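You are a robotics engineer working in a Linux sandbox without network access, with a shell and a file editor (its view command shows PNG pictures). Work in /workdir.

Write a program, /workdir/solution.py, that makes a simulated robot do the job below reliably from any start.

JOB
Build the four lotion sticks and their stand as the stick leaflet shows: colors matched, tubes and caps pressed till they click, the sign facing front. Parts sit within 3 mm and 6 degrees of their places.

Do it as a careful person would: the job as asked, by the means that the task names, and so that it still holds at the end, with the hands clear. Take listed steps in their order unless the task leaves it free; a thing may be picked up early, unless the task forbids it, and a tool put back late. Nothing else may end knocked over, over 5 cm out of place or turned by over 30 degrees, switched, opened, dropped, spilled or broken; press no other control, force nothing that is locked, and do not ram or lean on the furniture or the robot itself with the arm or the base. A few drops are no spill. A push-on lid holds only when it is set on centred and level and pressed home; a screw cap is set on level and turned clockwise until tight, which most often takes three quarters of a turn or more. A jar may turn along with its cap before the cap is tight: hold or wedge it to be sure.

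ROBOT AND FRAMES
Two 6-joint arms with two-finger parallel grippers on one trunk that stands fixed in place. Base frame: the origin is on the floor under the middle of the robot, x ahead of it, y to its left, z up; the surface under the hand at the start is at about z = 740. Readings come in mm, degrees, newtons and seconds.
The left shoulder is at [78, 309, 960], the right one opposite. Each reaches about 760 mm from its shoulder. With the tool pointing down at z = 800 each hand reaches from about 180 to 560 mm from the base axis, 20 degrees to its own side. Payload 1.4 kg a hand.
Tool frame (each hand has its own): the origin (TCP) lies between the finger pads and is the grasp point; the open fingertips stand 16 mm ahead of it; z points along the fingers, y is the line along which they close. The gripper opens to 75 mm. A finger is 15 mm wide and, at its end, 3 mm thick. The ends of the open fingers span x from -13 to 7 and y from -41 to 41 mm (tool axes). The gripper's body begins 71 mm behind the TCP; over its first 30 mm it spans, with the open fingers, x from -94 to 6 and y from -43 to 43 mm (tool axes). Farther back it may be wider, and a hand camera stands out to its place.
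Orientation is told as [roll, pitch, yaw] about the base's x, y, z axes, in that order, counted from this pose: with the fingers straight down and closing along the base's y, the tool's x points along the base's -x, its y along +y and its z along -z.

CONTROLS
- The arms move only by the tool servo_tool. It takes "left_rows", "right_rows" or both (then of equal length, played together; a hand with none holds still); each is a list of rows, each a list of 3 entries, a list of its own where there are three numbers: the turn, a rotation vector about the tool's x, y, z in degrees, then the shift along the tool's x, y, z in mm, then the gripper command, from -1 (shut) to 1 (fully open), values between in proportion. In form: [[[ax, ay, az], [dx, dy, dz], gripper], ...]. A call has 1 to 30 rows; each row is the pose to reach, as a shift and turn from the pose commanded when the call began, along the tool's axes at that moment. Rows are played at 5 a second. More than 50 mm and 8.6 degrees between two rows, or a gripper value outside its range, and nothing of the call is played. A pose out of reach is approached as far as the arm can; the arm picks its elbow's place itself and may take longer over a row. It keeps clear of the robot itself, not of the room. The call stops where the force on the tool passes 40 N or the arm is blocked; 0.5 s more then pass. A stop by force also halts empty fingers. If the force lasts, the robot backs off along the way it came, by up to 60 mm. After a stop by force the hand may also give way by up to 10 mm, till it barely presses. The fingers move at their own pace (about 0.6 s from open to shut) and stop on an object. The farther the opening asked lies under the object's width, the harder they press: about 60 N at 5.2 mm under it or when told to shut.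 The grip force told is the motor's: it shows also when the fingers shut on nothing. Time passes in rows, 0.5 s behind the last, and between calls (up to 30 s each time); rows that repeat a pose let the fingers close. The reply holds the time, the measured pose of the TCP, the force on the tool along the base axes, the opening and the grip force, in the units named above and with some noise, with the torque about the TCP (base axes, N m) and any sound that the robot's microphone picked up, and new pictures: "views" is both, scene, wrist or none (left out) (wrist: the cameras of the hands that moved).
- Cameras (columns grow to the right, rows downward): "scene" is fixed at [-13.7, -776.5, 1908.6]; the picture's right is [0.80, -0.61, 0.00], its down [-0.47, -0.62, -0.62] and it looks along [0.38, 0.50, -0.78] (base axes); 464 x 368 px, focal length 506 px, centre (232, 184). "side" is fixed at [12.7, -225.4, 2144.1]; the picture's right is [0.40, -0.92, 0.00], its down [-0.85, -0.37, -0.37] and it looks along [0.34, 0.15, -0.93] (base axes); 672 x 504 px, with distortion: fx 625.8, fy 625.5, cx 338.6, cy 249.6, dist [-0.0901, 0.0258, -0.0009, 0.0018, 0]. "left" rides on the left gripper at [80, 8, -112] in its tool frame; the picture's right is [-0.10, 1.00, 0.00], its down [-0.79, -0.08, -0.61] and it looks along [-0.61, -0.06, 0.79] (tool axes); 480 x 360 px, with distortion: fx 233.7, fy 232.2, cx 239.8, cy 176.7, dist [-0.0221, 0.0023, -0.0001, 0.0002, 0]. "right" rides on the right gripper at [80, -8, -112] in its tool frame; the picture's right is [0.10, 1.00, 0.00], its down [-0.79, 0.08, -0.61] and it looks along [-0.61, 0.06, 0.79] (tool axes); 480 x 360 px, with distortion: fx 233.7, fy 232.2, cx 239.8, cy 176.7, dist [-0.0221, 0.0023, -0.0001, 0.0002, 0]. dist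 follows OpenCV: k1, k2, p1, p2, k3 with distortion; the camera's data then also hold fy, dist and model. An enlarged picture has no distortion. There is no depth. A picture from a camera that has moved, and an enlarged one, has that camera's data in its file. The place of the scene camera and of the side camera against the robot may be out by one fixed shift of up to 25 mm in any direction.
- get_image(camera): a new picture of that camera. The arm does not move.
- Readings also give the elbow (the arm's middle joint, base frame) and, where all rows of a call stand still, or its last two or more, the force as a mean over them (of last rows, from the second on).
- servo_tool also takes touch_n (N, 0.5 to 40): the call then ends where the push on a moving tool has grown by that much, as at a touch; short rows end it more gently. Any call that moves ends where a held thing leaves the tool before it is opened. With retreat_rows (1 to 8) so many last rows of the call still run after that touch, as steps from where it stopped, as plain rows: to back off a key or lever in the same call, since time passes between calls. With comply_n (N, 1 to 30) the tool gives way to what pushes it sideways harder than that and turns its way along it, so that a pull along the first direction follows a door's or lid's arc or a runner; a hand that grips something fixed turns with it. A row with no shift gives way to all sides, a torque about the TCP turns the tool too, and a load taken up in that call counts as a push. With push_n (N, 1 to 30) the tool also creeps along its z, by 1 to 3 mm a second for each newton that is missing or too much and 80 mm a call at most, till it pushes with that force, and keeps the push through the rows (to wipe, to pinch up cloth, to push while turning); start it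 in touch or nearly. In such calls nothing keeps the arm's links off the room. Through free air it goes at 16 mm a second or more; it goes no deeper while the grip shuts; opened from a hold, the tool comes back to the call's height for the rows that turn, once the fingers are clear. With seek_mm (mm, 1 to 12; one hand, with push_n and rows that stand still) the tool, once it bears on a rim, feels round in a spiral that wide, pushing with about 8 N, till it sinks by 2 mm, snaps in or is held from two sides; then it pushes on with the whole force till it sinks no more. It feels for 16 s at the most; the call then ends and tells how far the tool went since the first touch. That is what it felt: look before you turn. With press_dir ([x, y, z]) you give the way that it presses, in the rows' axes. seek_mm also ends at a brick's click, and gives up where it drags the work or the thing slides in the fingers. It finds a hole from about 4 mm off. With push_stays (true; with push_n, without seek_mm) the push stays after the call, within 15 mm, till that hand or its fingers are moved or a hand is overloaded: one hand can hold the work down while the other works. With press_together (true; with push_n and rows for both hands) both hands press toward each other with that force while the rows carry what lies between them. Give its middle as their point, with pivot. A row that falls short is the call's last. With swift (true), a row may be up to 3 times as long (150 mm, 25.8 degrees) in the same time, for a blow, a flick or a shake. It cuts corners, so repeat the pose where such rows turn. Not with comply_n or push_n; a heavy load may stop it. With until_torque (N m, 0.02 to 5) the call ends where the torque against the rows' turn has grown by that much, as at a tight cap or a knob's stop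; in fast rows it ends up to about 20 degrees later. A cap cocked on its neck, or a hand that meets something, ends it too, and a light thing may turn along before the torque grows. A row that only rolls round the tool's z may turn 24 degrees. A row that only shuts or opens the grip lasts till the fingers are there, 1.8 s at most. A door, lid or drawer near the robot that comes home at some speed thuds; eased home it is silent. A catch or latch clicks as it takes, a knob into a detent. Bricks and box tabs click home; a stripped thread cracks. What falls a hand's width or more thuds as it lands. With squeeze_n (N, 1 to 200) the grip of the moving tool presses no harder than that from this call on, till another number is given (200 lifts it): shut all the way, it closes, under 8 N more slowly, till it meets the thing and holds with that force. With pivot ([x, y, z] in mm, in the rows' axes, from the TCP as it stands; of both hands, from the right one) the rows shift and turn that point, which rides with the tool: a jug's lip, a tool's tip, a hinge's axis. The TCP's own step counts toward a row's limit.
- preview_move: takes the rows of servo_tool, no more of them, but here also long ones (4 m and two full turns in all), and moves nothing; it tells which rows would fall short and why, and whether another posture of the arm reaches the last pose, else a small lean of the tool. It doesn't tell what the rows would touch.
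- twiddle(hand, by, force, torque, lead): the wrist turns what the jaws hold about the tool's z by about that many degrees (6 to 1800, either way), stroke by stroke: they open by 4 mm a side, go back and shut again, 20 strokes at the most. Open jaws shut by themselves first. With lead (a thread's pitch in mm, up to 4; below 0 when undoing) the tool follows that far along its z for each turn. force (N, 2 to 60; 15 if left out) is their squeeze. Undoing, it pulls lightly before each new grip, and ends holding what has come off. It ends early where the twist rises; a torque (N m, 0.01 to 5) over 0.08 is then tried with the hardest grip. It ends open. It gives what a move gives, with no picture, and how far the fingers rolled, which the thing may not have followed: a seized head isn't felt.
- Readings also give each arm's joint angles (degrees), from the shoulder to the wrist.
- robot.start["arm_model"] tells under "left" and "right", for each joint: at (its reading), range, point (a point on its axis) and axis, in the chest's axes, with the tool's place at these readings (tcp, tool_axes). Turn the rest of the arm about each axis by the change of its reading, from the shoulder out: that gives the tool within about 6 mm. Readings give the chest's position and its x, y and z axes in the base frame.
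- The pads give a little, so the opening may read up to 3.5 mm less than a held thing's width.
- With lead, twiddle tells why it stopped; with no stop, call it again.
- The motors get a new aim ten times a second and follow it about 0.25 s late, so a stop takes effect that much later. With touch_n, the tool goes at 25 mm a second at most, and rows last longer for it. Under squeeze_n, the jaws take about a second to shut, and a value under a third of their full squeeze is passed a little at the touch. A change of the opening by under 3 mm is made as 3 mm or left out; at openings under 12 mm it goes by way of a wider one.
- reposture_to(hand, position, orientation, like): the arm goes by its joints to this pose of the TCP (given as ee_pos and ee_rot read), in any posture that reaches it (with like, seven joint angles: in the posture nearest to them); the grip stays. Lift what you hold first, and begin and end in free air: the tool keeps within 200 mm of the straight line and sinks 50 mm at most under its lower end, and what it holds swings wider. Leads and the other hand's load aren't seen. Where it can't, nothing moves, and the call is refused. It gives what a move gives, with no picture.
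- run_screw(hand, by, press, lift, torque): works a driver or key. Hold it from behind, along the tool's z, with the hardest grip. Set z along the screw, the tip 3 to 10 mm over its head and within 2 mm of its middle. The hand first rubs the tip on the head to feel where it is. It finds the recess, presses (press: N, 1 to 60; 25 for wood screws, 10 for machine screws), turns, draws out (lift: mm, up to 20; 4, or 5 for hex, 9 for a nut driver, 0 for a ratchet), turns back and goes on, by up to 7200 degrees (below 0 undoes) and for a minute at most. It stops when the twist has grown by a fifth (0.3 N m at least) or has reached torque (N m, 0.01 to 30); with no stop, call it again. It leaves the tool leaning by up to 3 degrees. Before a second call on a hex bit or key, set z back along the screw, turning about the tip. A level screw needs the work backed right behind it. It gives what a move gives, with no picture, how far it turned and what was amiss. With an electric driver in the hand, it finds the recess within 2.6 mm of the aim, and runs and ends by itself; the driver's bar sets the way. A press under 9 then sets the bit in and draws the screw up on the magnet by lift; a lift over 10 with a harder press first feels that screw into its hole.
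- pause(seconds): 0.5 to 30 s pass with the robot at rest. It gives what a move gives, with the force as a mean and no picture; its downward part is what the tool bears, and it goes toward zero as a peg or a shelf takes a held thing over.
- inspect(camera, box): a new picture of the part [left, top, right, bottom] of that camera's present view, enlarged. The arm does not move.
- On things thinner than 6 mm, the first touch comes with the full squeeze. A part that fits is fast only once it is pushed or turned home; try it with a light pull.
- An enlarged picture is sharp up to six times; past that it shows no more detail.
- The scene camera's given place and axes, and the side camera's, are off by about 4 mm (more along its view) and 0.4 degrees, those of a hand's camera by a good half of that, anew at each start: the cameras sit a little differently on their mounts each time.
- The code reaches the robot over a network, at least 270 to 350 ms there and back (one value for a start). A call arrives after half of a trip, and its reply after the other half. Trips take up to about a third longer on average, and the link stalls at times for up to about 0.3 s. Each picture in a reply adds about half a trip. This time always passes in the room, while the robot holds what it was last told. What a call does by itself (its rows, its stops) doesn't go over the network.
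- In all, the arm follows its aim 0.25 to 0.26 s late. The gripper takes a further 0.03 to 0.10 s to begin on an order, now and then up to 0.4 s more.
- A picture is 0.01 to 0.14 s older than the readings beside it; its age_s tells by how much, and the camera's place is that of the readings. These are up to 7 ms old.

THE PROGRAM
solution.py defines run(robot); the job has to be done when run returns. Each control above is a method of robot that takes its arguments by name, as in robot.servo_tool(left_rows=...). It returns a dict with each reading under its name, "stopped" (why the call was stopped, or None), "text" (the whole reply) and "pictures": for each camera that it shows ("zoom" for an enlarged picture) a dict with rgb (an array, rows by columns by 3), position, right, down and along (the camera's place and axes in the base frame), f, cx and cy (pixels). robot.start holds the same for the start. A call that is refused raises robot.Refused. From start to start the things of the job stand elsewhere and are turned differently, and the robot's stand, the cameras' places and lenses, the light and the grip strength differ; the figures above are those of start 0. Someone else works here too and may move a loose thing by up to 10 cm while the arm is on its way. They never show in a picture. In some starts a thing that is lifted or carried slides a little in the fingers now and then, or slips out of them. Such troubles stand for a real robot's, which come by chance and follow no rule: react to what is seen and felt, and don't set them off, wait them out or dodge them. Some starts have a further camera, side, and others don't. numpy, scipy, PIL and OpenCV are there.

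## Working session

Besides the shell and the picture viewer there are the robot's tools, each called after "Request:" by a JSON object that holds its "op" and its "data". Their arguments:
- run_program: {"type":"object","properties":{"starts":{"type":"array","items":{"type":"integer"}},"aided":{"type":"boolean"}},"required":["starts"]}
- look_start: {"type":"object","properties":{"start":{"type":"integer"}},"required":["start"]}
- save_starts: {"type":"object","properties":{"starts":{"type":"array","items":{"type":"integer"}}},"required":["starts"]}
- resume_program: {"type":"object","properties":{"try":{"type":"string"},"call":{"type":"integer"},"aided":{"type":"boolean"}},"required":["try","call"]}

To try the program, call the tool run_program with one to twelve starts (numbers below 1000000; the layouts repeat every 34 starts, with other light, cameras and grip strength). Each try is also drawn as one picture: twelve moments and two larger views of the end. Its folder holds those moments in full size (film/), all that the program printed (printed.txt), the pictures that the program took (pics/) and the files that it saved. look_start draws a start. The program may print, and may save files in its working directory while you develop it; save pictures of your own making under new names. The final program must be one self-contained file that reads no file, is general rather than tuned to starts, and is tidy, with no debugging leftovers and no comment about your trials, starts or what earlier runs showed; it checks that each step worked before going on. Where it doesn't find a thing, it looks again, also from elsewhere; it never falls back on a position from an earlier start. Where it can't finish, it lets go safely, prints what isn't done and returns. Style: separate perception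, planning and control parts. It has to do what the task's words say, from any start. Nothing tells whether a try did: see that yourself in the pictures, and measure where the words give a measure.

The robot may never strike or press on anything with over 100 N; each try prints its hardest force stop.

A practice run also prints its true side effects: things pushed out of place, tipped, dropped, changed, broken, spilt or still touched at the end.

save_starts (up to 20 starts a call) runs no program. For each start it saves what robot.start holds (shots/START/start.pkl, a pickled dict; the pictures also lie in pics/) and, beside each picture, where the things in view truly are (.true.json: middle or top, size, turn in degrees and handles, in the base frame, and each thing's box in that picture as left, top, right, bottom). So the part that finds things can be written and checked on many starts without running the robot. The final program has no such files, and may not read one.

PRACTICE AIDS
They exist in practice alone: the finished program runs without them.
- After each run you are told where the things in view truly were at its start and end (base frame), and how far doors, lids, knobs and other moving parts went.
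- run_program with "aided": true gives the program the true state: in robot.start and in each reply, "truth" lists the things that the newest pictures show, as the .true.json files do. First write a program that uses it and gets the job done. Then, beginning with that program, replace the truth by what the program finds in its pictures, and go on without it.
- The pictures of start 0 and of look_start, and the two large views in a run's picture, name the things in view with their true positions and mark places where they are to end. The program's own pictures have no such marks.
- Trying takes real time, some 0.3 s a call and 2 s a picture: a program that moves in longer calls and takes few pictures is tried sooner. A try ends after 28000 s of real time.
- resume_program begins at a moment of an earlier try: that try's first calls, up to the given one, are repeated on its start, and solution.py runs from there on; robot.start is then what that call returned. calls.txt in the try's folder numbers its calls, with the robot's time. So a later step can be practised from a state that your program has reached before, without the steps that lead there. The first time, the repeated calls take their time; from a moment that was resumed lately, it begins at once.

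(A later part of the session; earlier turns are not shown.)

```bash
cd /workdir && ls runs | tail -8; cat dev/drop.py; cat tools/drop.sh tools/job.sh; cat runs/069_start154/printed.txt | head -60; ls runs/069_start154; cat src/35_world.py
```

```text
066_start30
066_start31
067_start30
068_start30
069_start151
069_start152
069_start153
069_start154


# test harness: lets named parts go in mid-carry, once each
import zlib
class Drop: armed=None;done=set();names=NAMES
_carry=Fitter.carry
def carry(s):
    if s.part.name in Drop.names and s.part.name not in Drop.done:
        Drop.done.add(s.part.name);s.driver.park(s.world.other(s.arm));Drop.armed=s.arm
    return _carry(s)
Fitter.carry=carry
_play=Driver.play
def play(s,arm,readings,**o):
    if Drop.armed is arm and len(readings)>6:
        Drop.armed=None;rows=s.rows(arm,readings);R=rows[arm.name+'_rows']
        u=np.random.default_rng(int(abs(arm.pose[:3,3]).sum()*1000)).uniform(0.05,0.85);k=int(u*(len(R)-2))
        for r in R[k:k+2]: r[2]=2*(arm.opening+14)/WIDEST-1
        say('DROP',arm.held.name,f'{u:.2f}',T(readings[k+1]),loud=True)
        s.call('servo_tool',**rows,**o);s.grip(arm,0)
    return _play(s,arm,readings,**o)
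Driver.play=play
wrap_method(Builder,'set_aside',lambda s,r,part: say('aside',part.name,part.known and (T(part.pose),round(lean(part.pose))),loud=True),lambda s,part: say('aside from',part.name,T(part.pose),round(lean(part.pose)),round(bearing(part.pose[:3,2])),loud=True))
#!/bin/sh
# drop.sh 'python list of names' [state]
cd /workdir; (echo "NAMES=$1"; cat dev/drop.py) > /tmp/extra.py; EXTRA=/tmp/extra.py KEEP=False tools/job.sh $2
#!/bin/sh
# job.sh [state-file] : full job with logging
cd /workdir; (cat src/[0-9]*.py dev/hooks.py; echo "STATE='${1:+/workdir/runs/$1.state}';KEEP=${KEEP:-True}"; cat dev/job.py $EXTRA) > solution.py; python3 -m py_compile solution.py
the stand didn't follow the hand
the stand didn't follow the hand
the stand didn't follow the hand
[206 333s] DROP green dial 0.67 [397.1 116.3 881.3]
the green dial isn't in the fingers
the blue dial isn't where it was
[422 671s] DROP blue tube 0.17 [511.1 197.8 829. ]
the blue tube isn't in the fingers
[481 773s] DROP purple refill 0.47 [ 477.8 -154.6  892.8]
the purple refill isn't in the fingers
[603 963s] DROP blue refill 0.40 [ 411.9 -145.6  897.1]
the blue refill isn't in the fingers
[607 971s] aside from blue refill [ 466.4 -191.6  755.3] 91 -90
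[628 1014s] aside blue refill (array([469.4, -43.6, 751.4]), 90)
[628 1014s] aside from blue refill [469.4 -43.6 751.4] 90 90
[652 1057s] aside blue refill (array([410.5,  40.2, 740. ]), 0)
[749 1202s] DROP green cap 0.40 [ 410.2 -180.   866.6]
the green cap isn't in the fingers
the green cap doesn't go in
[1037 1682s] aside from green cap [264.7  -2.5 864.1] 22 58
no hand can move the green cap
[1039 1686s] aside from green cap [263.9  -2.4 933.3] 22 59
no hand can move the green cap
[1041 1689s] aside from green cap [264.4  -2.3 975.1] 22 59
no hand can move the green cap
[1043 1692s] aside from green cap [264.8  -2.5 976.8] 22 59
no hand can move the green cap
[1044 1692s] aside from green cap [264.8  -2.5 976.8] 22 59
no hand can move the green cap
[1045 1692s] aside from green cap [264.8  -2.5 976.8] 22 59
no hand can move the green cap
[1046 1692s] aside from green cap [264.8  -2.5 976.8] 22 59
no hand can move the green cap
[1047 1692s] aside from green cap [264.8  -2.5 976.8] 22 59
no hand can move the green cap
[1145 1853s] aside from green cap [ 284.6 -111.8  876.6] 47 90
no hand can move the green cap
[1147 1859s] aside from green cap [ 285.4 -111.6  946.8] 47 90
no hand can move the green cap
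[1148 1862s] aside from green cap [ 285.1 -112.1  976.2] 47 90
no hand can move the green cap
[1149 1863s] aside from green cap [ 285.6 -111.8  977.7] 47 90
no hand can move the green cap
[1149 1863s] aside from green cap [ 285.6 -111.8  977.7] 47 90
no hand can move the green cap
Not done: green cap, first post, second post, sign
1153 calls 1872s cpu 406
aside628.state
aside652.state
blue_cap.state
blue_dial.state
blue_refill.state
blue_tube.state
calls.txt
dev.txt
film
film.png
fit
green_dial.state
green_refill.state
green_tube.state
moves.txt
orange_cap.state
orange_dial.state
orange_refill.state
orange_tube.state
pics
printed.txt
purple_cap.state
purple_dial.state
purple_refill.state
purple_tube.state
recover1037.state
recover1039.state
recover1041.state
recover1043.state
recover1044.state
recover1045.state
recover1046.state
recover1047.state
recover1048.state
recover106.state
recover1147.state
recover1148.state
recover1149.state
recover137.state
recover208.state
recover270.state
recover424.state
recover483.state
recover605.state
recover751.state
recover79.state
solution.py
stand.state
survey.state


# ======================================================================================
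# Perception 4: where the things are, and where the hands truly are
# ======================================================================================

# Spreads of a pose (x, y, z and the turns about them) for a thing that has just been ...
SPOTTED = (25, 25, 0.2, 0.2, 0.2, 8)
DROPPED = (25, 25, 2, 3, 3, 8)
SHIFTED = (4, 4, 0.1, 0.1, 0.1, 2)
SWIVELLED = (4, 4, 0.1, 0.1, 0.1, 5)
SLID_ALONG = (7, 7, 0.6, 0.2, 0.2, 5)
TOUCHED = (0.6, 0.6, 0.05, 0.05, 0.05, 0.3)
SEATED = (0.7, 0.7, 1.5, 1.2, 1.2, 2)
UPRIGHT = (0.3, 0.3, 0.2, 0.1, 0.1, 1)
ROCKED = (0.3, 0.3, 0.1, 0.7, 0.7, 0)
NUDGED = (1.5, 1.5, 3, 3, 3, 2)
GRIPPED = (2, 0.15, 2, 0.4, 3, 0.4)
CARRIED = (1, 0.03, 1, 0.1, 1.5, 0.1)
SLID = (4, 0.1, 6, 0.3, 10, 0.3)


class Belief:
    """The covariance of one Kalman filter over the errors of both arms and the places of all things."""

    def __init__(self):
        self.covariance = np.zeros((0, 0))

    def allot(self, spread):
        block = slice(len(self.covariance), len(self.covariance) + len(spread))
        self.covariance = block_diag(self.covariance, np.diag(np.square(spread)))
        return block

    def forget(self, block, keep=0.0):
        self.covariance[block] *= keep
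        self.covariance[:, block] *= keep

    def loosen(self, block, root):
        self.covariance[block, block] += root @ root.T

    def widen(self, block, slopes):
        """Slopes by a block of the state as slopes by the whole state."""
        whole = np.zeros((len(slopes), len(self.covariance)))
        whole[:, block] = slopes
        return whole

    def learn(self, slopes, before, values, after):
        """The step of the state once slopes @ state, of covariance `before`, is found to be `values`."""
        gain = np.linalg.solve(before, slopes @ self.covariance).T
        self.covariance += gain @ (after - before) @ gain.T
        self.covariance = (self.covariance + self.covariance.T) / 2
        return gain @ values


class Thing:
    """`place` is a thing's pose on its carrier, which is an arm, the stand, or None for the table."""

    def __init__(self, name, kind, shape, material, belief, colour=None):
        self.name, self.kind, self.colour = name, kind, colour
        self.shapes = shape, shape.above(HOLDER_HEIGHT) if kind == "post" else shape
        self.material, self.belief = MATERIAL[material], belief
        self.block = belief.allot(SPOTTED)
        self.carrier = self.place = self.last_seen = None
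        self.built = False

    @property
    def shape(self):
        """As long as a post stands in its holder, its foot doesn't show."""
        return self.shapes[self.carrier is None]

    @property
    def known(self):
        return self.place is not None and (not isinstance(self.carrier, Thing) or self.carrier.known)

    @property
    def pose(self):
        return self.carrier.pose @ self.place if self.carrier else self.place

    @property
    def lying(self):
        return lean(self.pose) > 45

    @property
    def middle(self):
        return apply(self.pose, self.shape.middle)

    @property
    def skin(self):
        return apply(self.pose, self.shape.skin)

    def put(self, pose, spread, carrier=None):
        self.carrier, self.place = carrier, inverse(carrier.pose) @ pose if carrier else pose
        self.belief.forget(self.block)
        self.loosen(spread)

    def lose(self):
        self.last_seen = self.pose if self.known else self.last_seen
        self.carrier = self.place = None
        self.built = False

    def loosen(self, spread):
        """Allows for a further move; a held thing turns about the pads, any other about its foot."""
        arm = self.place[:3, 3] - PAD if isinstance(self.carrier, Arm) else np.zeros(3)
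        self.belief.loosen(self.block, lever(arm) * spread)

    def slopes(self):
        """How the thing shifts and turns with the filter's state."""
        if not self.carrier:
            return self.belief.widen(self.block, np.eye(6))
        frame = self.carrier.pose
        return (self.belief.widen(self.block, block_diag(frame[:3, :3], frame[:3, :3]))
                + lever(self.pose[:3, 3] - frame[:3, 3]) @ self.carrier.slopes())


class Arm:
    """An arm's readings, their errors, and from both the tool's true `pose`.

    The errors are those of the joints, of the arm's foot, a drift that changes as the arm moves,
    and the camera's seat.
    """

    BENT, FOOT, DRIFT, SEAT = slice(0, 6), slice(6, 9), slice(9, 15), slice(15, 21)
    SPREAD = np.repeat([1.5, 2.5, 12, 1.0, 0.25, 1.8, 0.2], 3)
    BACKLASH = np.repeat([0.3, 0.06], 3)

    def __init__(self, name, start, picture, belief):
        self.name, self.belief = name, belief
        self.side = 1 if name == "left" else -1
        chest = shift(start["chest position"])
        chest[:3, :3] = Rotation.from_matrix(np.array(start["chest axes"]).T).as_matrix()
        self.chain = Chain(start["arm_model"][name], chest)
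        self.errors = np.zeros(len(self.SPREAD))
        self.block = belief.allot(self.SPREAD)
        self.angles = self.held = None
        self.gain = np.ones(3)
        self.read(start)
        self.lens = View(picture)
        self.mount = inverse(self.reading) @ self.lens.pose

    def read(self, reply):
        self.reading = shift(reply[f"{self.name}_ee_pos"]) @ DOWN
        angles = Rotation.from_euler("xyz", reply[f"{self.name}_ee_rot"], degrees=True)
        self.reading[:3, :3] = angles.as_matrix() @ self.reading[:3, :3]
        self.opening = reply[f"{self.name}_gripper_width"]
        told = np.array(reply[f"{self.name}_joint angles"], float)[JOINTS]
        exact = self.chain.refine(self.reading, told)
        before, self.angles = self.angles, told if exact is None else exact
        if before is not None:
            keep = np.exp(-length(self.angles - before) / 60)
            self.errors[self.DRIFT] *= keep
            drift = slice(self.block.start + self.DRIFT.start, self.block.start + self.DRIFT.stop)
            self.belief.forget(drift, keep)
            self.belief.loosen(drift, np.diag(self.SPREAD[self.DRIFT] * np.sqrt(1 - keep ** 2) + self.BACKLASH))
        self.pose = self.pose_at(self.angles)

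    def correct(self, step):
        self.errors += step
        self.pose = self.pose_at(self.angles)

    def pose_at(self, angles):
        bent = self.chain.forward(angles + self.errors[self.BENT])[0]
        return nudge(shift(self.errors[self.FOOT]) @ bent, self.errors[self.DRIFT])

    def angles_for(self, pose, near=None):
        goal = shift(-self.errors[self.FOOT]) @ nudge(pose, -self.errors[self.DRIFT])
        if near is None:
            return self.chain.solve(goal, self.errors[self.BENT])
        return self.chain.refine(goal, near, self.errors[self.BENT])

    @property
    def camera(self):
        return self.pose @ nudge(self.mount, self.errors[self.SEAT])

    def slopes(self):
        """How the tool shifts and turns with the filter's state."""
        joints = self.chain.jacobian(self.angles + self.errors[self.BENT], self.pose[:3, 3] - self.errors[self.FOOT])
        return self.belief.widen(self.block, np.hstack([joints, np.eye(6)[:, :3], np.eye(6), np.zeros((6, 6))]))

    def camera_slopes(self):
        seat = np.hstack([np.zeros((6, self.SEAT.start)), block_diag(self.pose[:3, :3], self.pose[:3, :3])])
        return lever(self.camera[:3, 3] - self.pose[:3, 3]) @ self.slopes() + self.belief.widen(self.block, seat)

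    @property
    def hand(self):
        return hand_shape(round(self.opening)), self.pose


Match = namedtuple("Match", "things slopes before fit")
FITS, HIDDEN = 0.5, 0.05
CAMERA_NOISE = np.diag(np.repeat([0.1, 0.04], 3) ** 2)


def model_noise(shape, sight):
    """The covariance of what a fit gets wrong because the model isn't quite the thing."""
    return block_diag(0.1 ** 2 * np.eye(3) + 0.003 ** 2 * np.outer(sight, sight),
                      np.degrees(0.15 / shape.radius) ** 2 * np.eye(3))


def align_shapes(layers_of, covariance, hidden_by):
    """Like fit_shapes, but first slides the picture of the first shape as far as it may be off."""
    def pixel(values):
        layer = layers_of(values)[0]
        return layer.view.pixels(apply(layer.pose, layer.shape.middle))

    start = np.zeros(len(covariance))
    centre = pixel(start)
    slopes = np.zeros((2, len(start)))
    slopes[:, :12] = np.stack([(pixel(0.01 * step) - centre) / 0.01 for step in np.eye(len(start))[:12]], 1)
    spread = slopes @ covariance @ slopes.T + np.eye(2)
    span = min(3 * np.sqrt(np.linalg.eigvalsh(spread)[-1]), 90)
    while span > 5:
        first, *others = layers_of(start)
        offset, _ = slide(*first, hidden_by + [(other.shape, other.pose) for other in others], span)
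        start = start + covariance @ slopes.T @ np.linalg.solve(spread, offset)
        span /= 6
    return fit_shapes(layers_of, covariance, hidden_by, 10, start)


class World:
    """The arms and the things, and how pictures correct what is known of them."""

    def __init__(self, start, pictures):
        self.belief = Belief()
        self.arms = [Arm(name, start, pictures[name], self.belief) for name in ("left", "right")]
        self.left_start = self.arms[0].pose[:3, 3]
        self.things = []
        self.stand = self.add("stand", "stand", stand_shape(), "wood")
        self.trays = [self.add(f"{arm.name} tray", "tray", tray_shape(), "tray") for arm in self.arms]
        self.parts = {kind: [self.add(f"{colour} {kind}", kind, make(colour), shade + colour, colour)
                             for colour in COLOURS]
                      for kind, make, shade in (("dial", dial_shape, ""), ("tube", tube_shape, ""),
                                                ("refill", refill_shape, "pale "), ("cap", cap_shape, ""))}
        self.parts["post"] = [self.add(f"{order} post", "post", post_shape(), "wood") for order in ("first", "second")]
        self.parts["sign"] = [self.add("sign", "sign", sign_shape(), "wood")]

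    def add(self, name, kind, shape, material, colour=None):
        self.things.append(Thing(name, kind, shape, material, self.belief, colour))
        return self.things[-1]

    def known(self):
        return [thing for thing in self.things if thing.known]

    def other(self, arm):
        return self.arms[arm is self.arms[0]]

    @property
    def wall(self):
        """How near the wall on the left can be: beyond the tray, and beyond where the hand stood at first."""
        tray = self.trays[0]
        return max(440, self.left_start[1] + 55, tray.skin[:, 1].max() + 60 if tray.known else 0)

    def floor(self, point):
        """The height of the tray or table under a point."""
        for tray in self.trays:
            if not tray.known or tray.shape.gap(apply(inverse(tray.pose), [(*point[:2], TABLE_Z + 2)]))[0] < 0:
                return TRAY_Z
        return TABLE_Z

    def in_the_way(self, camera, but=()):
        """Everything that can hide things from a camera, in that camera's axes."""
        bodies = [arm.hand for arm in self.arms]
        bodies += [(thing.shape, thing.pose) for thing in self.known() if thing not in but and thing.kind != "tray"]
        return [(shape, inverse(camera) @ pose) for shape, pose in bodies]

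    def neighbours(self, arm, view, target, most=7):
        """The stand and the parts nearest to a thing, as far as a picture shows them."""
        back = inverse(arm.camera)
        things = [thing for thing in self.known() if thing is not target and thing.kind != "tray"
                  and not (thing.built and thing.kind == "refill") and 30 < apply(back, thing.middle)[2] < 500
                  and view.shows(view.pixels(apply(back, thing.skin))).mean() > (0.05 if thing is self.stand else 0.3)]
        return sorted(things, key=lambda thing: (thing is not self.stand, length(thing.middle - target.middle)))[:most]

    def match(self, arm, view, things):
        """Fits the things and the camera to a picture, led by the first thing; learns nothing yet."""
        camera, poses = arm.camera, [thing.pose for thing in things]
        slopes = np.vstack([arm.camera_slopes()] + [thing.slopes() for thing in things])
        noise = [model_noise(thing.shape, thing.middle - camera[:3, 3]) for thing in things]
        before = slopes @ self.belief.covariance @ slopes.T + block_diag(CAMERA_NOISE, *noise)

        def layers_of(values):
            back = inverse(nudge(camera, values[:6]))
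            return [Layer(view, thing.shape, back @ nudge(pose, step), back[:3, 2])
                    for thing, pose, step in zip(things, poses, values[6:].reshape(-1, 6))]

        return Match(things, slopes, before, align_shapes(layers_of, before, self.in_the_way(camera, things)))

    def accept(self, match):
        step = self.belief.learn(match.slopes, match.before, match.fit.values, match.fit.covariance)
        for arm in self.arms:
            arm.correct(step[arm.block])
        for thing in self.known():
            thing.place = nudge(thing.place, step[thing.block])

    def compare(self, arm, view, part, moves, margin):
        """Long edges fit even when a part is moved or turned along them, so such places are compared."""
        places, fits = [part.place] + [part.place @ move for move in moves], []
        for place in places:
            part.place = place
            fits.append(self.match(arm, view, [part]).fit)
        scores = [fit.support[0] * (fit.seen[0] > 0.9 * fits[0].seen[0]) for fit in fits]
        if max(scores) > max(scores[0] + margin, FITS):
            part.place = places[np.argmax(scores)]
            part.loosen(SLID if part.carrier in self.arms else SWIVELLED)
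        else:
            part.place = places[0]

    def measure(self, arm, view, target, sure=False):
        """Refines a thing, its neighbours and the arm's errors from a picture.

        Returns the things that were seen, or none if that thing isn't at or near its place.
        A held part counts as having slid only if that fits clearly better. The hand that holds a post
        sees it nearly end-on, so it leaves swings to the other camera, and slides too if that one is `sure`.
        """
        end_on = target.kind == "post" and target.carrier is arm
        if target.kind == "sign" and target.carrier is not self.stand:
            self.compare(arm, view, target, [shift(X * by) for by in (-12, 12, -24, 24, -36, 36)], 0.05)
        elif target.kind == "post" and target.carrier is None:
            self.compare(arm, view, target, [turn(Z * by) for by in (-15, 15, -30, 30)], 0.08)
        elif end_on and not sure and target.pose[2, 3] > TABLE_Z + STAND_TOP + 5:
            self.compare(arm, view, target, [shift(-Z * by) for by in (7, 14, 21, 28)], 0.14)
        covariance, place, held = self.belief.covariance.copy(), target.place, target.carrier in self.arms
        needed, attempts = FITS, 1 if end_on and sure else 6 if held and not end_on else 2
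        for attempt, swung in enumerate((0, 0, 10, -10, 20, -20)[:attempts]):
            if attempt == 1:
                target.loosen(SLID if held else NUDGED if target.carrier else SHIFTED)
            target.place = nudge(place, np.r_[0, 0, 0, Y * swung], PAD)
            match = self.match(arm, view, [target] + self.neighbours(arm, view, target))
            if match.fit.seen[0] < HIDDEN:
                break
            good = [thing for thing, share in zip(match.things, match.fit.support) if thing is target or share > FITS]
            if len(good) < len(match.things):
                match = self.match(arm, view, good)
            if match.fit.support[0] > needed:
                self.accept(match)
                return good
            if held and attempt == 0:
                needed = max(FITS + 0.1, match.fit.support[0] + 0.12)
        self.belief.covariance, target.place = covariance, place
        return []
```

```bash
cd /workdir && ls runs/069_start154/pics | sed -n '1p;$p'; grep -n "green cap" runs/069_start154/dev.txt | head -30 | cut -c1-220; cat tools/mont.py; ls runs/069_start154/fit | wc -l
```

```text
000_left.json
999_zoom.png
113:[45 51s] find green cap True [ 422.1 -346.3  745. ] 0
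162:[54 67s]     green cap [ 422.6 -347.4  745. ] yaw -0.0 lean 0.0
1135:[734 1179s] ===== green cap right tilt 15 headings 0 60
1149:[749 1202s] DROP green cap 0.40 [ 410.2 -180.   866.6]
1150:[749 1202s] TROUBLE the green cap isn't in the fingers ['place', 'g', 'assemble', 'fit', 'come', 'carry', 'carry', 'travel', 'follow', 'play', 'call', 'call']
1154:[751 1212s] LOCATE green cap [[  0.5  -0.9   0.  282.7]
1160:[752 1212s] find green cap False  
1172:[758 1220s] find green cap True [ 427.4 -246.5  745. ] 0
1173:[758 1220s] ===== green cap right tilt 15 headings 60 60
1193:[777 1250s] carry green cap 11 [-0.2 -0.7 41.9] [-0.3  0.3  0.4] grasp [ 2.7  0.1 23.5] F [-1.   0.5  1.7] lean 0.4
1196:[779 1254s] come green cap 11 [ 0.3  0.5 29.6] [0.1 0.  0.2] grasp [ 2.7  0.1 23.5] F [-0.8  0.1  0.7] lean 0.5
1205:[785 1260s] add_eye green cap 22 [ 0.2 -0.8 23.2] [ 0.1 -0.3 -0.3] grasp [ 2.9  0.1 23.1] F [-0.1 -0.1 -1. ] lean 0.2
1211:[788 1266s] aim green cap 22 [ 0.8  0.4 22.8] [-0.1 -0.5 -0.6] grasp [ 3.3  0.1 22.7] F [-2.1 -2.3 25.2] lean 1.5
1245:[791 1270s] aim green cap 01 [-1.2  0.  15.6] [ 2.4 -1.4 -0.2] grasp [ 3.3  0.1 22.7] F [-0.8 -1.1 25.7] lean 14.3
1279:[794 1280s] aim green cap 01 [12.8 20.3 15.2] [ 4.7 -2.1 -0.2] grasp [ 3.4  0.1 22.8] F [ 0.2  2.2 18.8] lean 11.2
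1304:[798 1292s] aim green cap 32 [ 5.7  9.1 22.2] [-22.6  12.5   0.3] grasp [ 6.6  0.  18.8] F [ 4.9  7.8 16.3] lean 16.3
1315:[802 1303s] aim green cap 32 [ 3.   3.1 24.4] [-0.4  0.1 -0.1] grasp [ 6.1 -0.3 16. ] F [-0.7 -1.5 19.4] lean 8.9
1339:[805 1308s] aim green cap 22 [ 3.9  3.9 23.3] [-5.9  3.4 -0.3] grasp [ 1.6 -0.3 12.1] F [-2.1 -2.5 20.8] lean 9.2
1358:[809 1315s] aim green cap 12 [ 2.1  2.7 23. ] [-1.7  0.4 -0.2] grasp [ 8.  -0.2 12.8] F [-1.1 -0.9 17.9] lean 2.4
1376:[812 1321s] aim green cap 12 [ 2.1  2.6 22.9] [-2.   0.5 -0.1] grasp [ 8.6 -0.2 12.5] F [-0.9  0.1 15.7] lean 2.3
1382:[815 1327s] dip green cap 22 [ 2.3  2.5 22.4] [-2.4  0.9  0. ] grasp [ 9.  -0.2 12.1] F [ 0.9  0.5 16.3] lean 2.8
1400:[818 1330s] enter green cap 12 [ 2.6  2.8 22.9] [-3.   1.3  0. ] grasp [ 8.8 -0.2 12. ] F [-1.1  0.  16.4] lean 2.6
1418:[821 1337s] aim green cap 12 [ 2.5  2.9 22.9] [-3.1  1.4  0. ] grasp [ 8.7 -0.2 12. ] F [-0.2 -0.6 16.2] lean 2.5
1436:[824 1343s] aim green cap 12 [ 2.6  3.1 22.9] [-3.1  1.4  0. ] grasp [ 8.7 -0.2 12. ] F [-0.8  0.3 17. ] lean 2.4
1454:[827 1350s] aim green cap 12 [ 2.7  3.2 22.9] [-3.1  1.4  0.1] grasp [ 8.7 -0.2 12. ] F [-0.3  0.5 16. ] lean 2.3
1472:[830 1356s] aim green cap 12 [ 2.7  3.3 22.8] [-3.1  1.4  0. ] grasp [ 8.7 -0.2 12. ] F [-0.4  0.3 17.4] lean 2.1
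1490:[833 1363s] aim green cap 12 [ 2.6  3.5 22.8] [-3.1  1.4  0.1] grasp [ 8.6 -0.2 12. ] F [-0.1 -0.2 16.8] lean 2.1
1508:[836 1369s] aim green cap 12 [ 2.4  3.7 22.7] [-3.1  1.3  0.1] grasp [ 8.6 -0.2 12. ] F [-0.1 -0.6 15.8] lean 2.5
1526:[839 1376s] aim green cap 12 [ 2.4  3.8 22.6] [-3.2  1.5  0.1] grasp [ 8.6 -0.3 12. ] F [ 0.4  0.8 14.6] lean 2.5
1544:[842 1383s] aim green cap 12 [ 2.7  3.8 22.8] [-3.3  1.6  0.2] grasp [ 8.6 -0.3 12. ] F [-0.2  0.1 16.3] lean 2.4
import sys
from PIL import Image, ImageDraw
def mont(files,out,cols=3,scale=1.0,label=True):
    ims=[Image.open(f).convert('RGB') for f in files]
    w=int(max(i.width for i in ims)*scale);h=int(max(i.height for i in ims)*scale)
    rows=(len(ims)+cols-1)//cols
    W=Image.new('RGB',(w*cols,h*rows))
    for k,i in enumerate(ims):
        i=i.resize((int(i.width*scale),int(i.height*scale)),Image.LANCZOS)
        if label: ImageDraw.Draw(i).text((3,3),files[k].split('/')[-1],fill=(255,255,0))
        W.paste(i,((k%cols)*w,(k//cols)*h))
    W.save(out)
if __name__=='__main__':
    mont(sys.argv[4:],sys.argv[1],int(sys.argv[2]),float(sys.argv[3]))
1507
```

```bash
cd /workdir && sed -n 150,287p src/20_shapes.py; cat src/32_search.py
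```

```text
        for radius, low, high, material in self.walls:
            if distance > radius + 1:
                heights = np.linspace(low + 0.7, high - 0.7, max(2, int((high - low) / 1.5)))[:, None]
                ones = np.ones(len(heights), int)
                for side in (-1, 1):
                    angle = np.arctan2(eye[1], eye[0]) + side * np.arccos(radius / distance)
                    outward = np.outer(ones, [np.cos(angle), np.sin(angle), 0])
                    parts.append(Contour(outward * radius + Z * heights, np.outer(ones, Z), outward,
                                         ones * material, ones * ANYTHING, ones * 0.0))
        contour = Contour(*map(np.concatenate, zip(*parts)))
        return pick(contour, ~self.hides(contour.points, eye, -0.2))

    def hides(self, points, eye, margin):
        """Which points this shape, grown by the margin, hides from the eye."""
        hidden = np.zeros(len(points), bool)
        sight = unit(eye - points)
        near = np.flatnonzero(np.linalg.norm(cross(self.middle - points, sight), axis=1)
                              < self.radius + 2 * abs(margin))
        for planes in self.hulls if len(near) else ():
            height = points[near] @ planes[:, :3].T + planes[:, 3] - margin
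            rate = sight[near] @ planes[:, :3].T
            reach = -height / np.where(abs(rate) < 1e-9, 1e-9, rate)
            enter = np.where(rate <= -1e-9, reach, -np.inf).max(1)
            leave = np.where(rate > -1e-9, reach, np.inf).min(1)
            hidden[near] |= (enter < leave) & (leave > max(0.0, 4 * margin))
        return hidden

    @property
    def half_width(self):
        return abs(self.skin[:, :2]).max()

    def on_side(self, floor, step):
        """The poses, `step` degrees apart, in which a stick-like shape lies on a floor."""
        return [standing(0, 0, floor + self.half_width, yaw) @ turn(Y * 90) @ shift(-self.middle[2] * Z)
                for yaw in range(0, 360, step)]

    def gap(self, points):
        """About the distance of each point from the shape, below 0 inside it."""
        return np.min([(points @ p[:, :3].T + p[:, 3]).max(1) for p in self.hulls], axis=0)


# The stand's axes: x along the row of wells from purple to blue, y to the back, z from its foot.
STAND_TOP = 30.0
WELL_DEPTH = 7.0
SOCKET_DEPTH = 19.0
POST_HEIGHT = 150.0
SLOT_FLOOR = 100.0
HOLDER_HEIGHT = 22.0
WELLS = {colour: np.array([58.0 * k - 87.0, -12.0]) for k, colour in enumerate(COLOURS)}
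SOCKETS = (np.array([-100.0, 35.0]), np.array([100.0, 35.0]))


def stand_shape():
    well_radius, half_socket, half_label = 15.8, 8.5, 27.2
    shape = Shape().box((-130, -55, 0), (130, 55, STAND_TOP), "wood")
    outward, along = shape.ring(well_radius)
    for colour, (x, y) in WELLS.items():
        shape.edge(outward * well_radius + (x, y, STAND_TOP), along, (Z, Z), ("wood", ANYTHING), -outward)
        for side in (-1, 1):
            end = np.array([x + side * half_label, -42, STAND_TOP + 0.3])
            shape.line(end - 8.5 * Y, end + 8.5 * Y, (Z, Z), (colour, ANYTHING), side * X)
    for x, y in SOCKETS:
        shape.patch((x, y, STAND_TOP), X * half_socket, Y * half_socket, (HOLE, "wood"))
    return shape


def tray_shape():
    long, wide, rim = X * 145, Y * 137, Z * 9
    shape = Shape().block(-long - wide, long + wide + Z * (TRAY_Z - TABLE_Z))
    for out, side in ((long, wide), (-long, wide), (wide, long), (-wide, long)):
        shape.line(out - side + rim, out + side + rim, (Z, Z), ("tray", "mat"), unit(out), 15)
        shape.block(out - side, out + side - 7 * unit(out) + rim)
    return shape


def dial_shape(colour):
    profile = [(0, 0), (15, 0), (15, 16), (11.5, 16), (11.5, 22.1), (10.6, 23), (2.7, 23), (2.7, 51), (1, 55), (0, 55)]
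    return Shape().lathe([(radius, height, colour) for radius, height in profile], faint=[55])


def tube_shape(colour):
    return Shape().lathe([(0, 0, HOLE), (12.55, 0, colour), (15.2, 0, colour), (15.2, 9.5, "paper"),
                          (15.2, 31.5, colour), (15.2, 42, colour), (13.5, 42, colour), (13.5, 52, colour),
                          (12.55, 52, HOLE), (0, 52, HOLE)], faint=[42, 52])


def refill_shape(colour):
    balm = "pale " + colour
    return Shape().lathe([(0, 0, "grey"), (11.45, 0, "grey"), (11.45, 10.9, balm), (11.45, 56, balm),
                          (10.65, 58, balm), (0, 58, balm)], faint=[56])


def cap_shape(colour):
    return Shape().lathe([(0, 0, HOLE), (14, 0, colour), (16, 0, colour), (16, 28.6, colour), (14.6, 30, colour),
                          (0, 30, colour)])


def post_shape():
    """The slot opens towards +x."""
    half, half_slot, depth = 8.0, 2.5, POST_HEIGHT - SLOT_FLOOR
    shape = Shape().box((-half, -half, 0), (half, half, POST_HEIGHT), "wood")
    shape.patch((half, 0, SLOT_FLOOR + depth / 2), Y * half_slot, Z * depth / 2, (HOLE, "wood"))
    shape.patch((half / 2, 0, POST_HEIGHT), X * half / 2, Y * half_slot, (HOLE, "wood"))
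    return shape


def sign_shape():
    """The text faces -y; a coloured band runs below it."""
    end, face, top, band = 99.0, 2.0, 60.0, 11.8
    shape = Shape().block((-end, -face, 0), (end, face, top))
    shape.line((-end, -face, band), (end, -face, band), (-Y, -Y), ("ochre", "paper"), Z)
    shape.line((-end, -face, top), (end, -face, top), (-Y, Z), ("paper", ANYTHING))
    shape.line((-end, face, top), (end, face, top), (Y, Z), ("wood", "wood"))
    for side, foot in ((-1, "ochre"), (1, "wood")):
        shape.line((-end, side * face, 0), (end, side * face, 0), (side * Y, -Z), (foot, "wood"))
        shape.line((side * end, face, 0), (side * end, face, top), (Y, side * X), ("wood", "wood"))
        for low, high, front in ((0, band, "ochre"), (band, top, "paper")):
            shape.line((side * end, -face, low), (side * end, -face, high), (-Y, side * X), (front, "wood"))
    return shape


# The middle of the pads in the tool's axes.
PAD = np.array([-2.0, 0.0, 6.0])
# Sections of a finger: place along the tool's z, extent along x, thickness.
FINGER = ((16, -6, 5, 3), (0, -14, 6, 5), (-15, -28, 6, 8.5), (-30, -48, 6, 14), (-48, -88, 6, 22), (-66, -88, 6, 26))


@functools.lru_cache(None)
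def hand_shape(opening):
    shape = Shape().block((-90, -48, -100), (-4, 48, -58)).block((-80, -35, -230), (-10, 35, -100))
    for side in (-1, 1):
        for sections in zip(FINGER, FINGER[1:]):
            shape.solid([(x, side * (opening / 2 + y), z) for z, back, front, thick in sections
                         for x in (back, front) for y in (0, thick)])
    return shape


CAMERA_ARM = Shape().block((-15, -20, -135), (97, 20, -98))


# ======================================================================================
# Perception 3: searching a picture for a shape
# ======================================================================================


def edge_map(view, inner, outer, direction, slack):
    """Where an edge from one material to another, in one of 16 directions, lies within `slack` pixels."""
    key = (inner, outer, direction, slack)
    if key not in view.maps:
        if "slopes" not in view.maps:
            scale = 4 * (view.rgb.mean(2, keepdims=True) + 30)
            across, down = (cv2.Sobel(view.rgb, -1, *order) / scale for order in ((1, 0), (0, 1)))
            view.maps["slopes"] = [(a * b).sum(2) for a, b in ((across, across), (across, down), (down, down))]
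        xx, xy, yy = view.maps["slopes"]
        c, s = np.float32([np.cos(direction * np.pi / 8), np.sin(direction * np.pi / 8)])
        wanted, crosswise = c * c * xx + 2 * c * s * xy + s * s * yy, s * s * xx - 2 * c * s * xy + c * c * yy
        squared = np.maximum(0, wanted - 4 * crosswise)
        edges = squared / (squared + 0.08 ** 2)
        for material, by in ((inner, 2.5), (outer, -2.5)):
            if material < HOLE:
                edges *= np.minimum(1, 2 * np.roll(view.map(material), (round(by * s), round(by * c)), (0, 1)))
        view.maps[key] = cv2.blur(cv2.dilate(edges, np.ones((slack + 1,) * 2, np.uint8)), (slack + 1,) * 2)
    return view.maps[key]


def slide(view, shape, pose, up, hidden_by, span):
    """The shift in the picture, up to `span` pixels, that best lays a shape on edges, and its score."""
    contour, seen = visible_contour(view, shape, pose, up, hidden_by)
    if len(contour.points) < 12:
        return np.zeros(2), 0.0
    contour = pick(contour, slice(None, None, 1 + len(contour.points) // 150))
    pixels, normals, share = trace(view, contour, pose)
    slack = int(np.clip(2 * round(np.ptp(pixels, axis=0).max() / 80), 2, 8))
    count = int(np.clip(span / slack, 1, 12))
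    shifts = np.array(list(itertools.product(np.linspace(-span, span, 2 * count + 1), repeat=2)))
    places = np.clip(np.round(pixels[:, None] + shifts), 0, view.size - 1).astype(int)
    directions = np.round(np.arctan2(normals[:, 1], normals[:, 0]) * 8 / np.pi).astype(int) % 16
    scores = sum(weight * edge_map(view, *kind, slack)[place[:, 1], place[:, 0]]
                 for weight, place, *kind in zip(share, places, contour.inner, contour.outer, directions))
    return shifts[scores.argmax()], scores.max() / (share.sum() + 3) * min(1.0, 0.3 + seen)


def slot_shade(view, pose):
    """How bright a post's top is, against beside it, where a pose in the camera's axes has the slot."""
    spots = apply(pose, [[(x, y + side, POST_HEIGHT) for x in (3, 4.5, 6) for y in (-0.8, 0, 0.8)]
                         for side in (0, -5.3, 5.3)])
    if unit(-spots[0, 0]) @ pose[:3, 2] < 0.2 or not view.shows(view.pixels(spots)).all():
        return 1.0
    slot, *beside = view.sample(view.pixels(spots)).mean(1) + 1
    if likeness(tone(beside), MATERIAL["wood"]).max() < 0.1:
        return 1.0
    return slot.sum() / np.sum(beside, axis=1).min()


def search(view, camera, shape, material, rests, allowed, hidden_by, taken):
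    """Guesses (score, pose), best first, for a shape that rests in one of the poses `rests`.

    Each patch of its main material is tried with each way of resting; `allowed` tells which places
    count, and `taken` lists the points of other things of that material.
    """
    back, eye, up = inverse(camera), camera[:3, 3], camera[2, :3]

    def placed(rest, pixel):
        middle, ray = apply(rest, shape.middle), camera[:3, :3] @ view.rays(pixel)[0]
        return shift(eye + ray * (middle[2] - eye[2]) / min(ray[2], -0.05) - middle) @ rest

    ground = [1.2 * view.map(MATERIAL[name]) for name in ("tray", "mat") if MATERIAL[name] != material]
    mask = np.uint8(view.map(material) > np.maximum(0.25, np.max(ground, axis=0)))
    for points in (apply(back, points) for points in taken):
        if points[:, 2].min() > 20:
            outline = cv2.convexHull(np.int32(np.round(view.pixels(points))))
            cv2.polylines(cv2.fillConvexPoly(mask, outline, 0), [outline], True, 0, 5)
    mask = cv2.morphologyEx(mask, cv2.MORPH_OPEN, np.ones((2, 2), np.uint8))
    _, _, stats, centres = cv2.connectedComponentsWithStats(mask)
    patches = []
    for (_, _, width, height, area), centre in zip(stats[1:], centres[1:]):
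        middle = apply(placed(rests[0], centre), shape.middle)
        size = shape.radius * view.focal[0] / max(apply(back, middle)[2], 30)
        if area > max(8, 0.008 * size ** 2) and allowed(middle, shape.radius):
            patches.append((area, centre, size, max(width, height)))
    guesses = []
    for _, centre, size, extent in sorted(patches, key=lambda patch: -patch[0])[:8]:
        span = max(0.6 * size, 0.4 * extent)
        for rest in rests:
            offset, score = slide(view, shape, back @ placed(rest, centre), up, hidden_by, span)
            guesses.append((score, rest, centre + offset, size))
    results = []
    for _, rest, pixel, size in sorted(guesses, key=lambda guess: -guess[0])[:12]:
        offset, score = slide(view, shape, back @ placed(rest, pixel), up, hidden_by, max(3, 0.12 * size))
        pose = placed(rest, pixel + offset)
        if allowed(apply(pose, shape.middle), 0):
            results.append((score, pose))
    return sorted(results, key=lambda result: -result[0])
```

```bash
cd /workdir && sed -n 1160,1210p runs/069_start154/dev.txt | cut -c1-200; sed -n '756,768p' runs/069_start154/calls.txt | cut -c1-150; ls runs/069_start154/pics | grep -E '^(75[5-9]|76[0-9]|78[4-8])' 
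```

```text
[752 1212s] find green cap False  
[754 1216s]   R n=11 [   8.5 -378.9   37.3] err [-0.  -1.4  1.1] at [ 290.  -351.5 1001.1] F [ 2.4 -1.1  1.2] w 15.0 0.1 
[756 1220s]   L n=10 [ -32.6 -318.1  -67.4] err [-0.5  0.6  0.1] at [254.8  12.2 934. ] F [ 0.5 -2.3  1.3] w 75.0 0.0 
[757 1220s]   fit459 Sta:0.93 gDia:0.19 oDia:0.42 gTub:0.62 (8) seen 0.71 [-0.1 -0.2  0.1  0.   0.1 -0.2] [ 0.3  0.  -0.1 -0.  -0.   0. ]
[757 1220s]   fit460 Sta:0.93 gTub:0.62 oTub:0.67 pTub:0.64 (4) seen 0.69 [-0.2 -0.1  0.1  0.   0.1 -0.2] [ 0.3  0.  -0.1 -0.  -0.   0. ]
[758 1220s]   fit461 gCap:0.88 (1) seen 1.00 [-0.  -0.3 -0.3  0.1 -0.   0. ] [ 0.9 -0.3  0.4  0.1  0.4 -0. ]
[758 1220s]   fit462 gCap:0.88 (1) seen 1.00 [-0.  -0.3 -0.3  0.1 -0.   0. ] [ 0.1  0.   0.4  0.1  0.4 -0. ]
[758 1220s]   fit463 gCap:0.65 (1) seen 0.93 [-0.2  0.3  0.1 -0.  -0.  -0. ] [ 2.2 -0.4 -1.4 -0.2 -0.2  7.6]
[758 1220s]   fit464 gCap:0.65 (1) seen 0.93 [-0.1  0.   0.  -0.  -0.   0. ] [ 1.4 -1.4 -0.8 -0.1 -0.1 -4.3]
[758 1220s]   fit465 gCap:0.53 (1) seen 1.00 [ 0.4 -0.4 -0.1  0.1  0.1  0. ] [-4.5  4.7  3.1 -0.8  0.7  0.6]
[758 1220s]   fit466 gCap:0.53 (1) seen 1.00 [ 0.3 -0.4 -0.2  0.1  0.1  0. ] [-1.9  3.5  3.  -0.4  0.4  1.8]
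[758 1220s]   fit467 gCap:0.88 (1) seen 1.00 [-0.  -0.3 -0.3  0.1 -0.   0. ] [ 0.9 -0.3  0.4  0.1  0.4 -0. ]
[758 1220s] find green cap True [ 427.4 -246.5  745. ] 0
[758 1220s] ===== green cap right tilt 15 headings 60 60
[760 1227s]   L n=10 [ 32.2 317.   67.4] err [0.2 1.  1.6] at [ 290.5  351.4 1002.2] F [2.9 0.2 1. ] w 75.0 0.0 
[762 1230s]   R n=10 [ 131.    92.  -184.6] err [-2.1  1.3  1.2] at [ 417.9 -258.4  815.1] F [-0.7  0.6  1.4] w 54.0 0.0 
[763 1230s]   fit468 gCap:0.85 oCap:0.81 (2) seen 0.80 [ 0.8 -0.1 -0.8  0.  -0.3  0. ] [-0.7  0.6  0.3  0.   0.2 -0. ]
[764 1233s]   R n=3 [  3.3   4.8 -22.7] err [ 0.8 -0.3  0.2] at [ 423.1 -254.   791.9] F [0.8 0.3 1.7] w 54.0 0.0 
[765 1233s]   fit469 gCap:0.84 oCap:0.79 (2) seen 0.78 [ 0.2 -0.2 -0.3  0.1 -0.1  0. ] [-0.1 -0.3  0.3 -0.2  0.1  0.1]
[766 1235s]   R n=2 [  1.1   4.  -15.5] err [ 0.7  0.3 -0.1] at [ 425.  -249.8  776.2] F [1.3 0.1 2.4] w 54.0 0.0 
[767 1236s]   R n=1 [ 0.2  1.  -5.7] err [-0.3  1.   0.8] at [ 424.8 -247.9  771.2] F [ 1.4 -1.   2.3] w 54.0 0.1 
[768 1237s]   R n=1 [ 0.3 -1.  -0.8] err [-0.3  0.5 -0.8] at [ 424.8 -248.4  769.6] F [ 0.7 -0.2  0.4] w 54.0 0.1 
[769 1240s]   R n=2 [0. 0. 0.] squeeze_n=12 err [-0.1 -1.1 -1. ] at [ 424.7 -249.4  768.6] F [-1.   0.8  0.5] w 31.2 12.9 
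[770 1241s]   R n=2 [0. 0. 0.] squeeze_n=40 err [-0.1  0.  -0.1] at [ 424.6 -249.4  768.5] F [-1.5  0.   0.1] w 30.9 34.6 
[771 1243s]   R n=6 [-0.1 -0.  39.8] err [-0.1 -0.2 -1.2] at [ 424.3 -249.6  807.4] F [ 0.7  0.1 -1.8] w 30.9 34.6 
[772 1245s]   R n=2 [0. 0. 0.] squeeze_n=40 err [0.1 0.1 0.1] at [ 424.4 -249.5  807.5] F [ 0.5  0.7 -1.8] w 30.9 34.1 
[773 1245s]   fit470 gCap:0.69 oCap:0.85 (2) seen 0.63 [-0.4  0.7 -0.2  0.1  0.  -0. ] [-0.8  0.3 -0.  -0.   0.1 -0. ]
[773 1245s] held [ 2.5  0.1 23.6] [0.1 0.1 0. ] 30.9
[775 1250s]   R n=14 [-144.7  275.7   82.2] err [-0.1 -0.1  1.4] at [280.6  20.  891.1] F [-1.   0.5  1.7] w 30.9 34.8 
[776 1250s]   fit471 Sta:0.90 gDia:0.60 oDia:0.00 gTub:0.75 (8) seen 0.31 [ 0.3 -0.  -0.6 -0.1 -0.1  0.1] [-0.2 -0.1  0.3  0.  -0.   0. ]
[776 1250s]   fit472 Sta:0.90 gDia:0.60 gTub:0.75 oTub:0.72 (6) seen 0.31 [ 0.3 -0.  -0.6 -0.1 -0.1  0.1] [-0.1 -0.1  0.3  0.  -0.   0. ]
[777 1250s]   fit473 gCap:0.72 Sta:0.93 pCap:0.58 gTub:0.73 (7) seen 0.64 [-0.1 -0.1 -0.3  0.  -0.   0. ] [-0.2 -0.2 -0.1 -0.2  0.1  0. ]
[777 1250s]   fit474 gCap:0.72 Sta:0.92 pCap:0.58 gTub:0.74 (6) seen 0.64 [-0.2 -0.1 -0.2  0.  -0.   0. ] [-0.2 -0.2 -0.1 -0.2  0.1  0. ]
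[777 1250s] carry green cap 11 [-0.2 -0.7 41.9] [-0.3  0.3  0.4] grasp [ 2.7  0.1 23.5] F [-1.   0.5  1.7] lean 0.4
[778 1254s]   R n=2 [  0.    0.6 -12.9] err [0.1 0.5 0.6] at [280.8  21.  878. ] F [-0.8  0.1  0.7] w 30.9 34.7 
[779 1254s]   fit475 gCap:0.74 Sta:0.91 gTub:0.74 pCap:0.61 (7) seen 0.63 [ 0.  -0.1 -0.1  0.1 -0.1 -0.1] [ 0.3 -0.  -0.   0.  -0.1 -0.1]
[779 1254s] come green cap 11 [ 0.3  0.5 29.6] [0.1 0.  0.2] grasp [ 2.7  0.1 23.5] F [-0.8  0.1  0.7] lean 0.5
[780 1256s]   R n=3 [-0.4 -0.4 -9.6] err [-0.2 -0.3  1.8] at [280.4  20.2 870.2] F [ 1.5  1.3 10.3] w 30.9 34.1 
[782 1260s]   L n=9 [-152.4 -199.1   26.2] err [-3.1 -0.3  1.7] at [ 122.8  127.3 1039.7] F [-0.1 -0.1 -1. ] w 75.0 0.1 
[783 1260s]   fit476 Sta:0.87 gDia:0.46 oDia:0.54 gTub:0.70 (8) seen 0.69 [ 0.8 -0.   0.1 -0.1  0.2 -0.3] [ 0.3 -0.3 -0.4 -0.  -0.1  0.1]
[783 1260s]   fit477 Sta:0.87 oDia:0.53 gTub:0.70 oTub:0.70 (5) seen 0.68 [ 0.8  0.   0.2 -0.1  0.2 -0.3] [ 0.3 -0.2 -0.3  0.  -0.1  0. ]
[784 1260s]   fit478 gCap:0.85 Sta:0.95 gTub:0.70 pCap:0.68 (8) seen 0.40 [-0.3  0.3  0.2 -0.  -0.   0. ] [ 0.8 -1.1  1.2  0.1  0.  -0. ]
[784 1260s]   fit479 gCap:0.85 Sta:0.95 gTub:0.70 pCap:0.68 (7) seen 0.40 [-0.2  0.3  0.2 -0.  -0.  -0. ] [ 0.8 -1.1  1.2  0.1  0.  -0. ]
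[785 1260s]   fit480 gCap:0.70 Sta:0.91 gTub:0.73 pCap:0.59 (7) seen 0.64 [-0.4  0.  -0.2  0.1 -0.1 -0.1] [ 0.1  0.2 -0.3 -0.  -0.1 -0.1]
[785 1260s]   fit481 gCap:0.70 Sta:0.91 gTub:0.73 pCap:0.59 (6) seen 0.64 [-0.4  0.  -0.2  0.1 -0.1 -0.1] [ 0.1  0.1 -0.2 -0.  -0.1 -0.1]
[785 1260s] add_eye green cap 22 [ 0.2 -0.8 23.2] [ 0.1 -0.3 -0.3] grasp [ 2.9  0.1 23.1] F [-0.1 -0.1 -1. ] lean 0.2
[786 1266s]   R n=8 [ -0.1   0.9 -10.6] err [1.5 1.7 8. ] at [282.5  22.6 868.5] F [-2.1 -2.3 25.2] w 30.9 34.9 
[787 1266s]   fit482 gCap:0.83 Sta:0.95 gTub:0.69 pCap:0.68 (8) seen 0.39 [-0.1  0.   0.1 -0.  -0.   0. ] [ 0.9 -0.6  1.2 -0.4  0.4 -0. ]
[787 1266s]   fit483 gCap:0.83 Sta:0.95 gTub:0.69 pCap:0.68 (7) seen 0.39 [-0.1  0.1  0.1 -0.  -0.   0. ] [ 0.9 -0.6  1.2 -0.4  0.4 -0. ]
[788 1266s]   fit484 gCap:0.70 Sta:0.92 gTub:0.77 pCap:0.63 (7) seen 0.64 [-0.9  0.6  0.4  0.2 -0.1  0.1] [-0.8  0.9  0.7 -0.4  0.3  0. ]
[788 1266s]   fit485 gCap:0.70 Sta:0.92 gTub:0.77 pCap:0.64 (5) seen 0.64 [-0.9  0.7  0.4  0.2 -0.2  0.1] [-0.8  0.9  0.7 -0.4  0.4  0. ]
756 1211.6 s servo_tool
757 1211.9 s get_image
758 1213.3 s preview_move
759 1216.4 s servo_tool
760 1217.3 s preview_move
761 1220.2 s servo_tool
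762 1220.7 s get_image
763 1222.4 s inspect
764 1223.8 s preview_move
765 1226.8 s servo_tool
766 1227.4 s preview_move
767 1230.3 s servo_tool
768 1230.7 s inspect
757_zoom.json
757_zoom.png
759_zoom.json
759_zoom.png
766_zoom.json
766_zoom.png
769_zoom.json
769_zoom.png
784_zoom.json
784_zoom.png
785_zoom.json
785_zoom.png
787_zoom.json
787_zoom.png
788_zoom.json
788_zoom.png
```

```bash
cd /workdir && P=runs/069_start154/pics; python3 tools/mont.py /tmp/m.png 3 1.0 $P/766_zoom.png $P/769_zoom.png $P/784_zoom.png $P/785_zoom.png $P/787_zoom.png runs/069_start154/fit/0461.jpg
```

```text
(no output)
```

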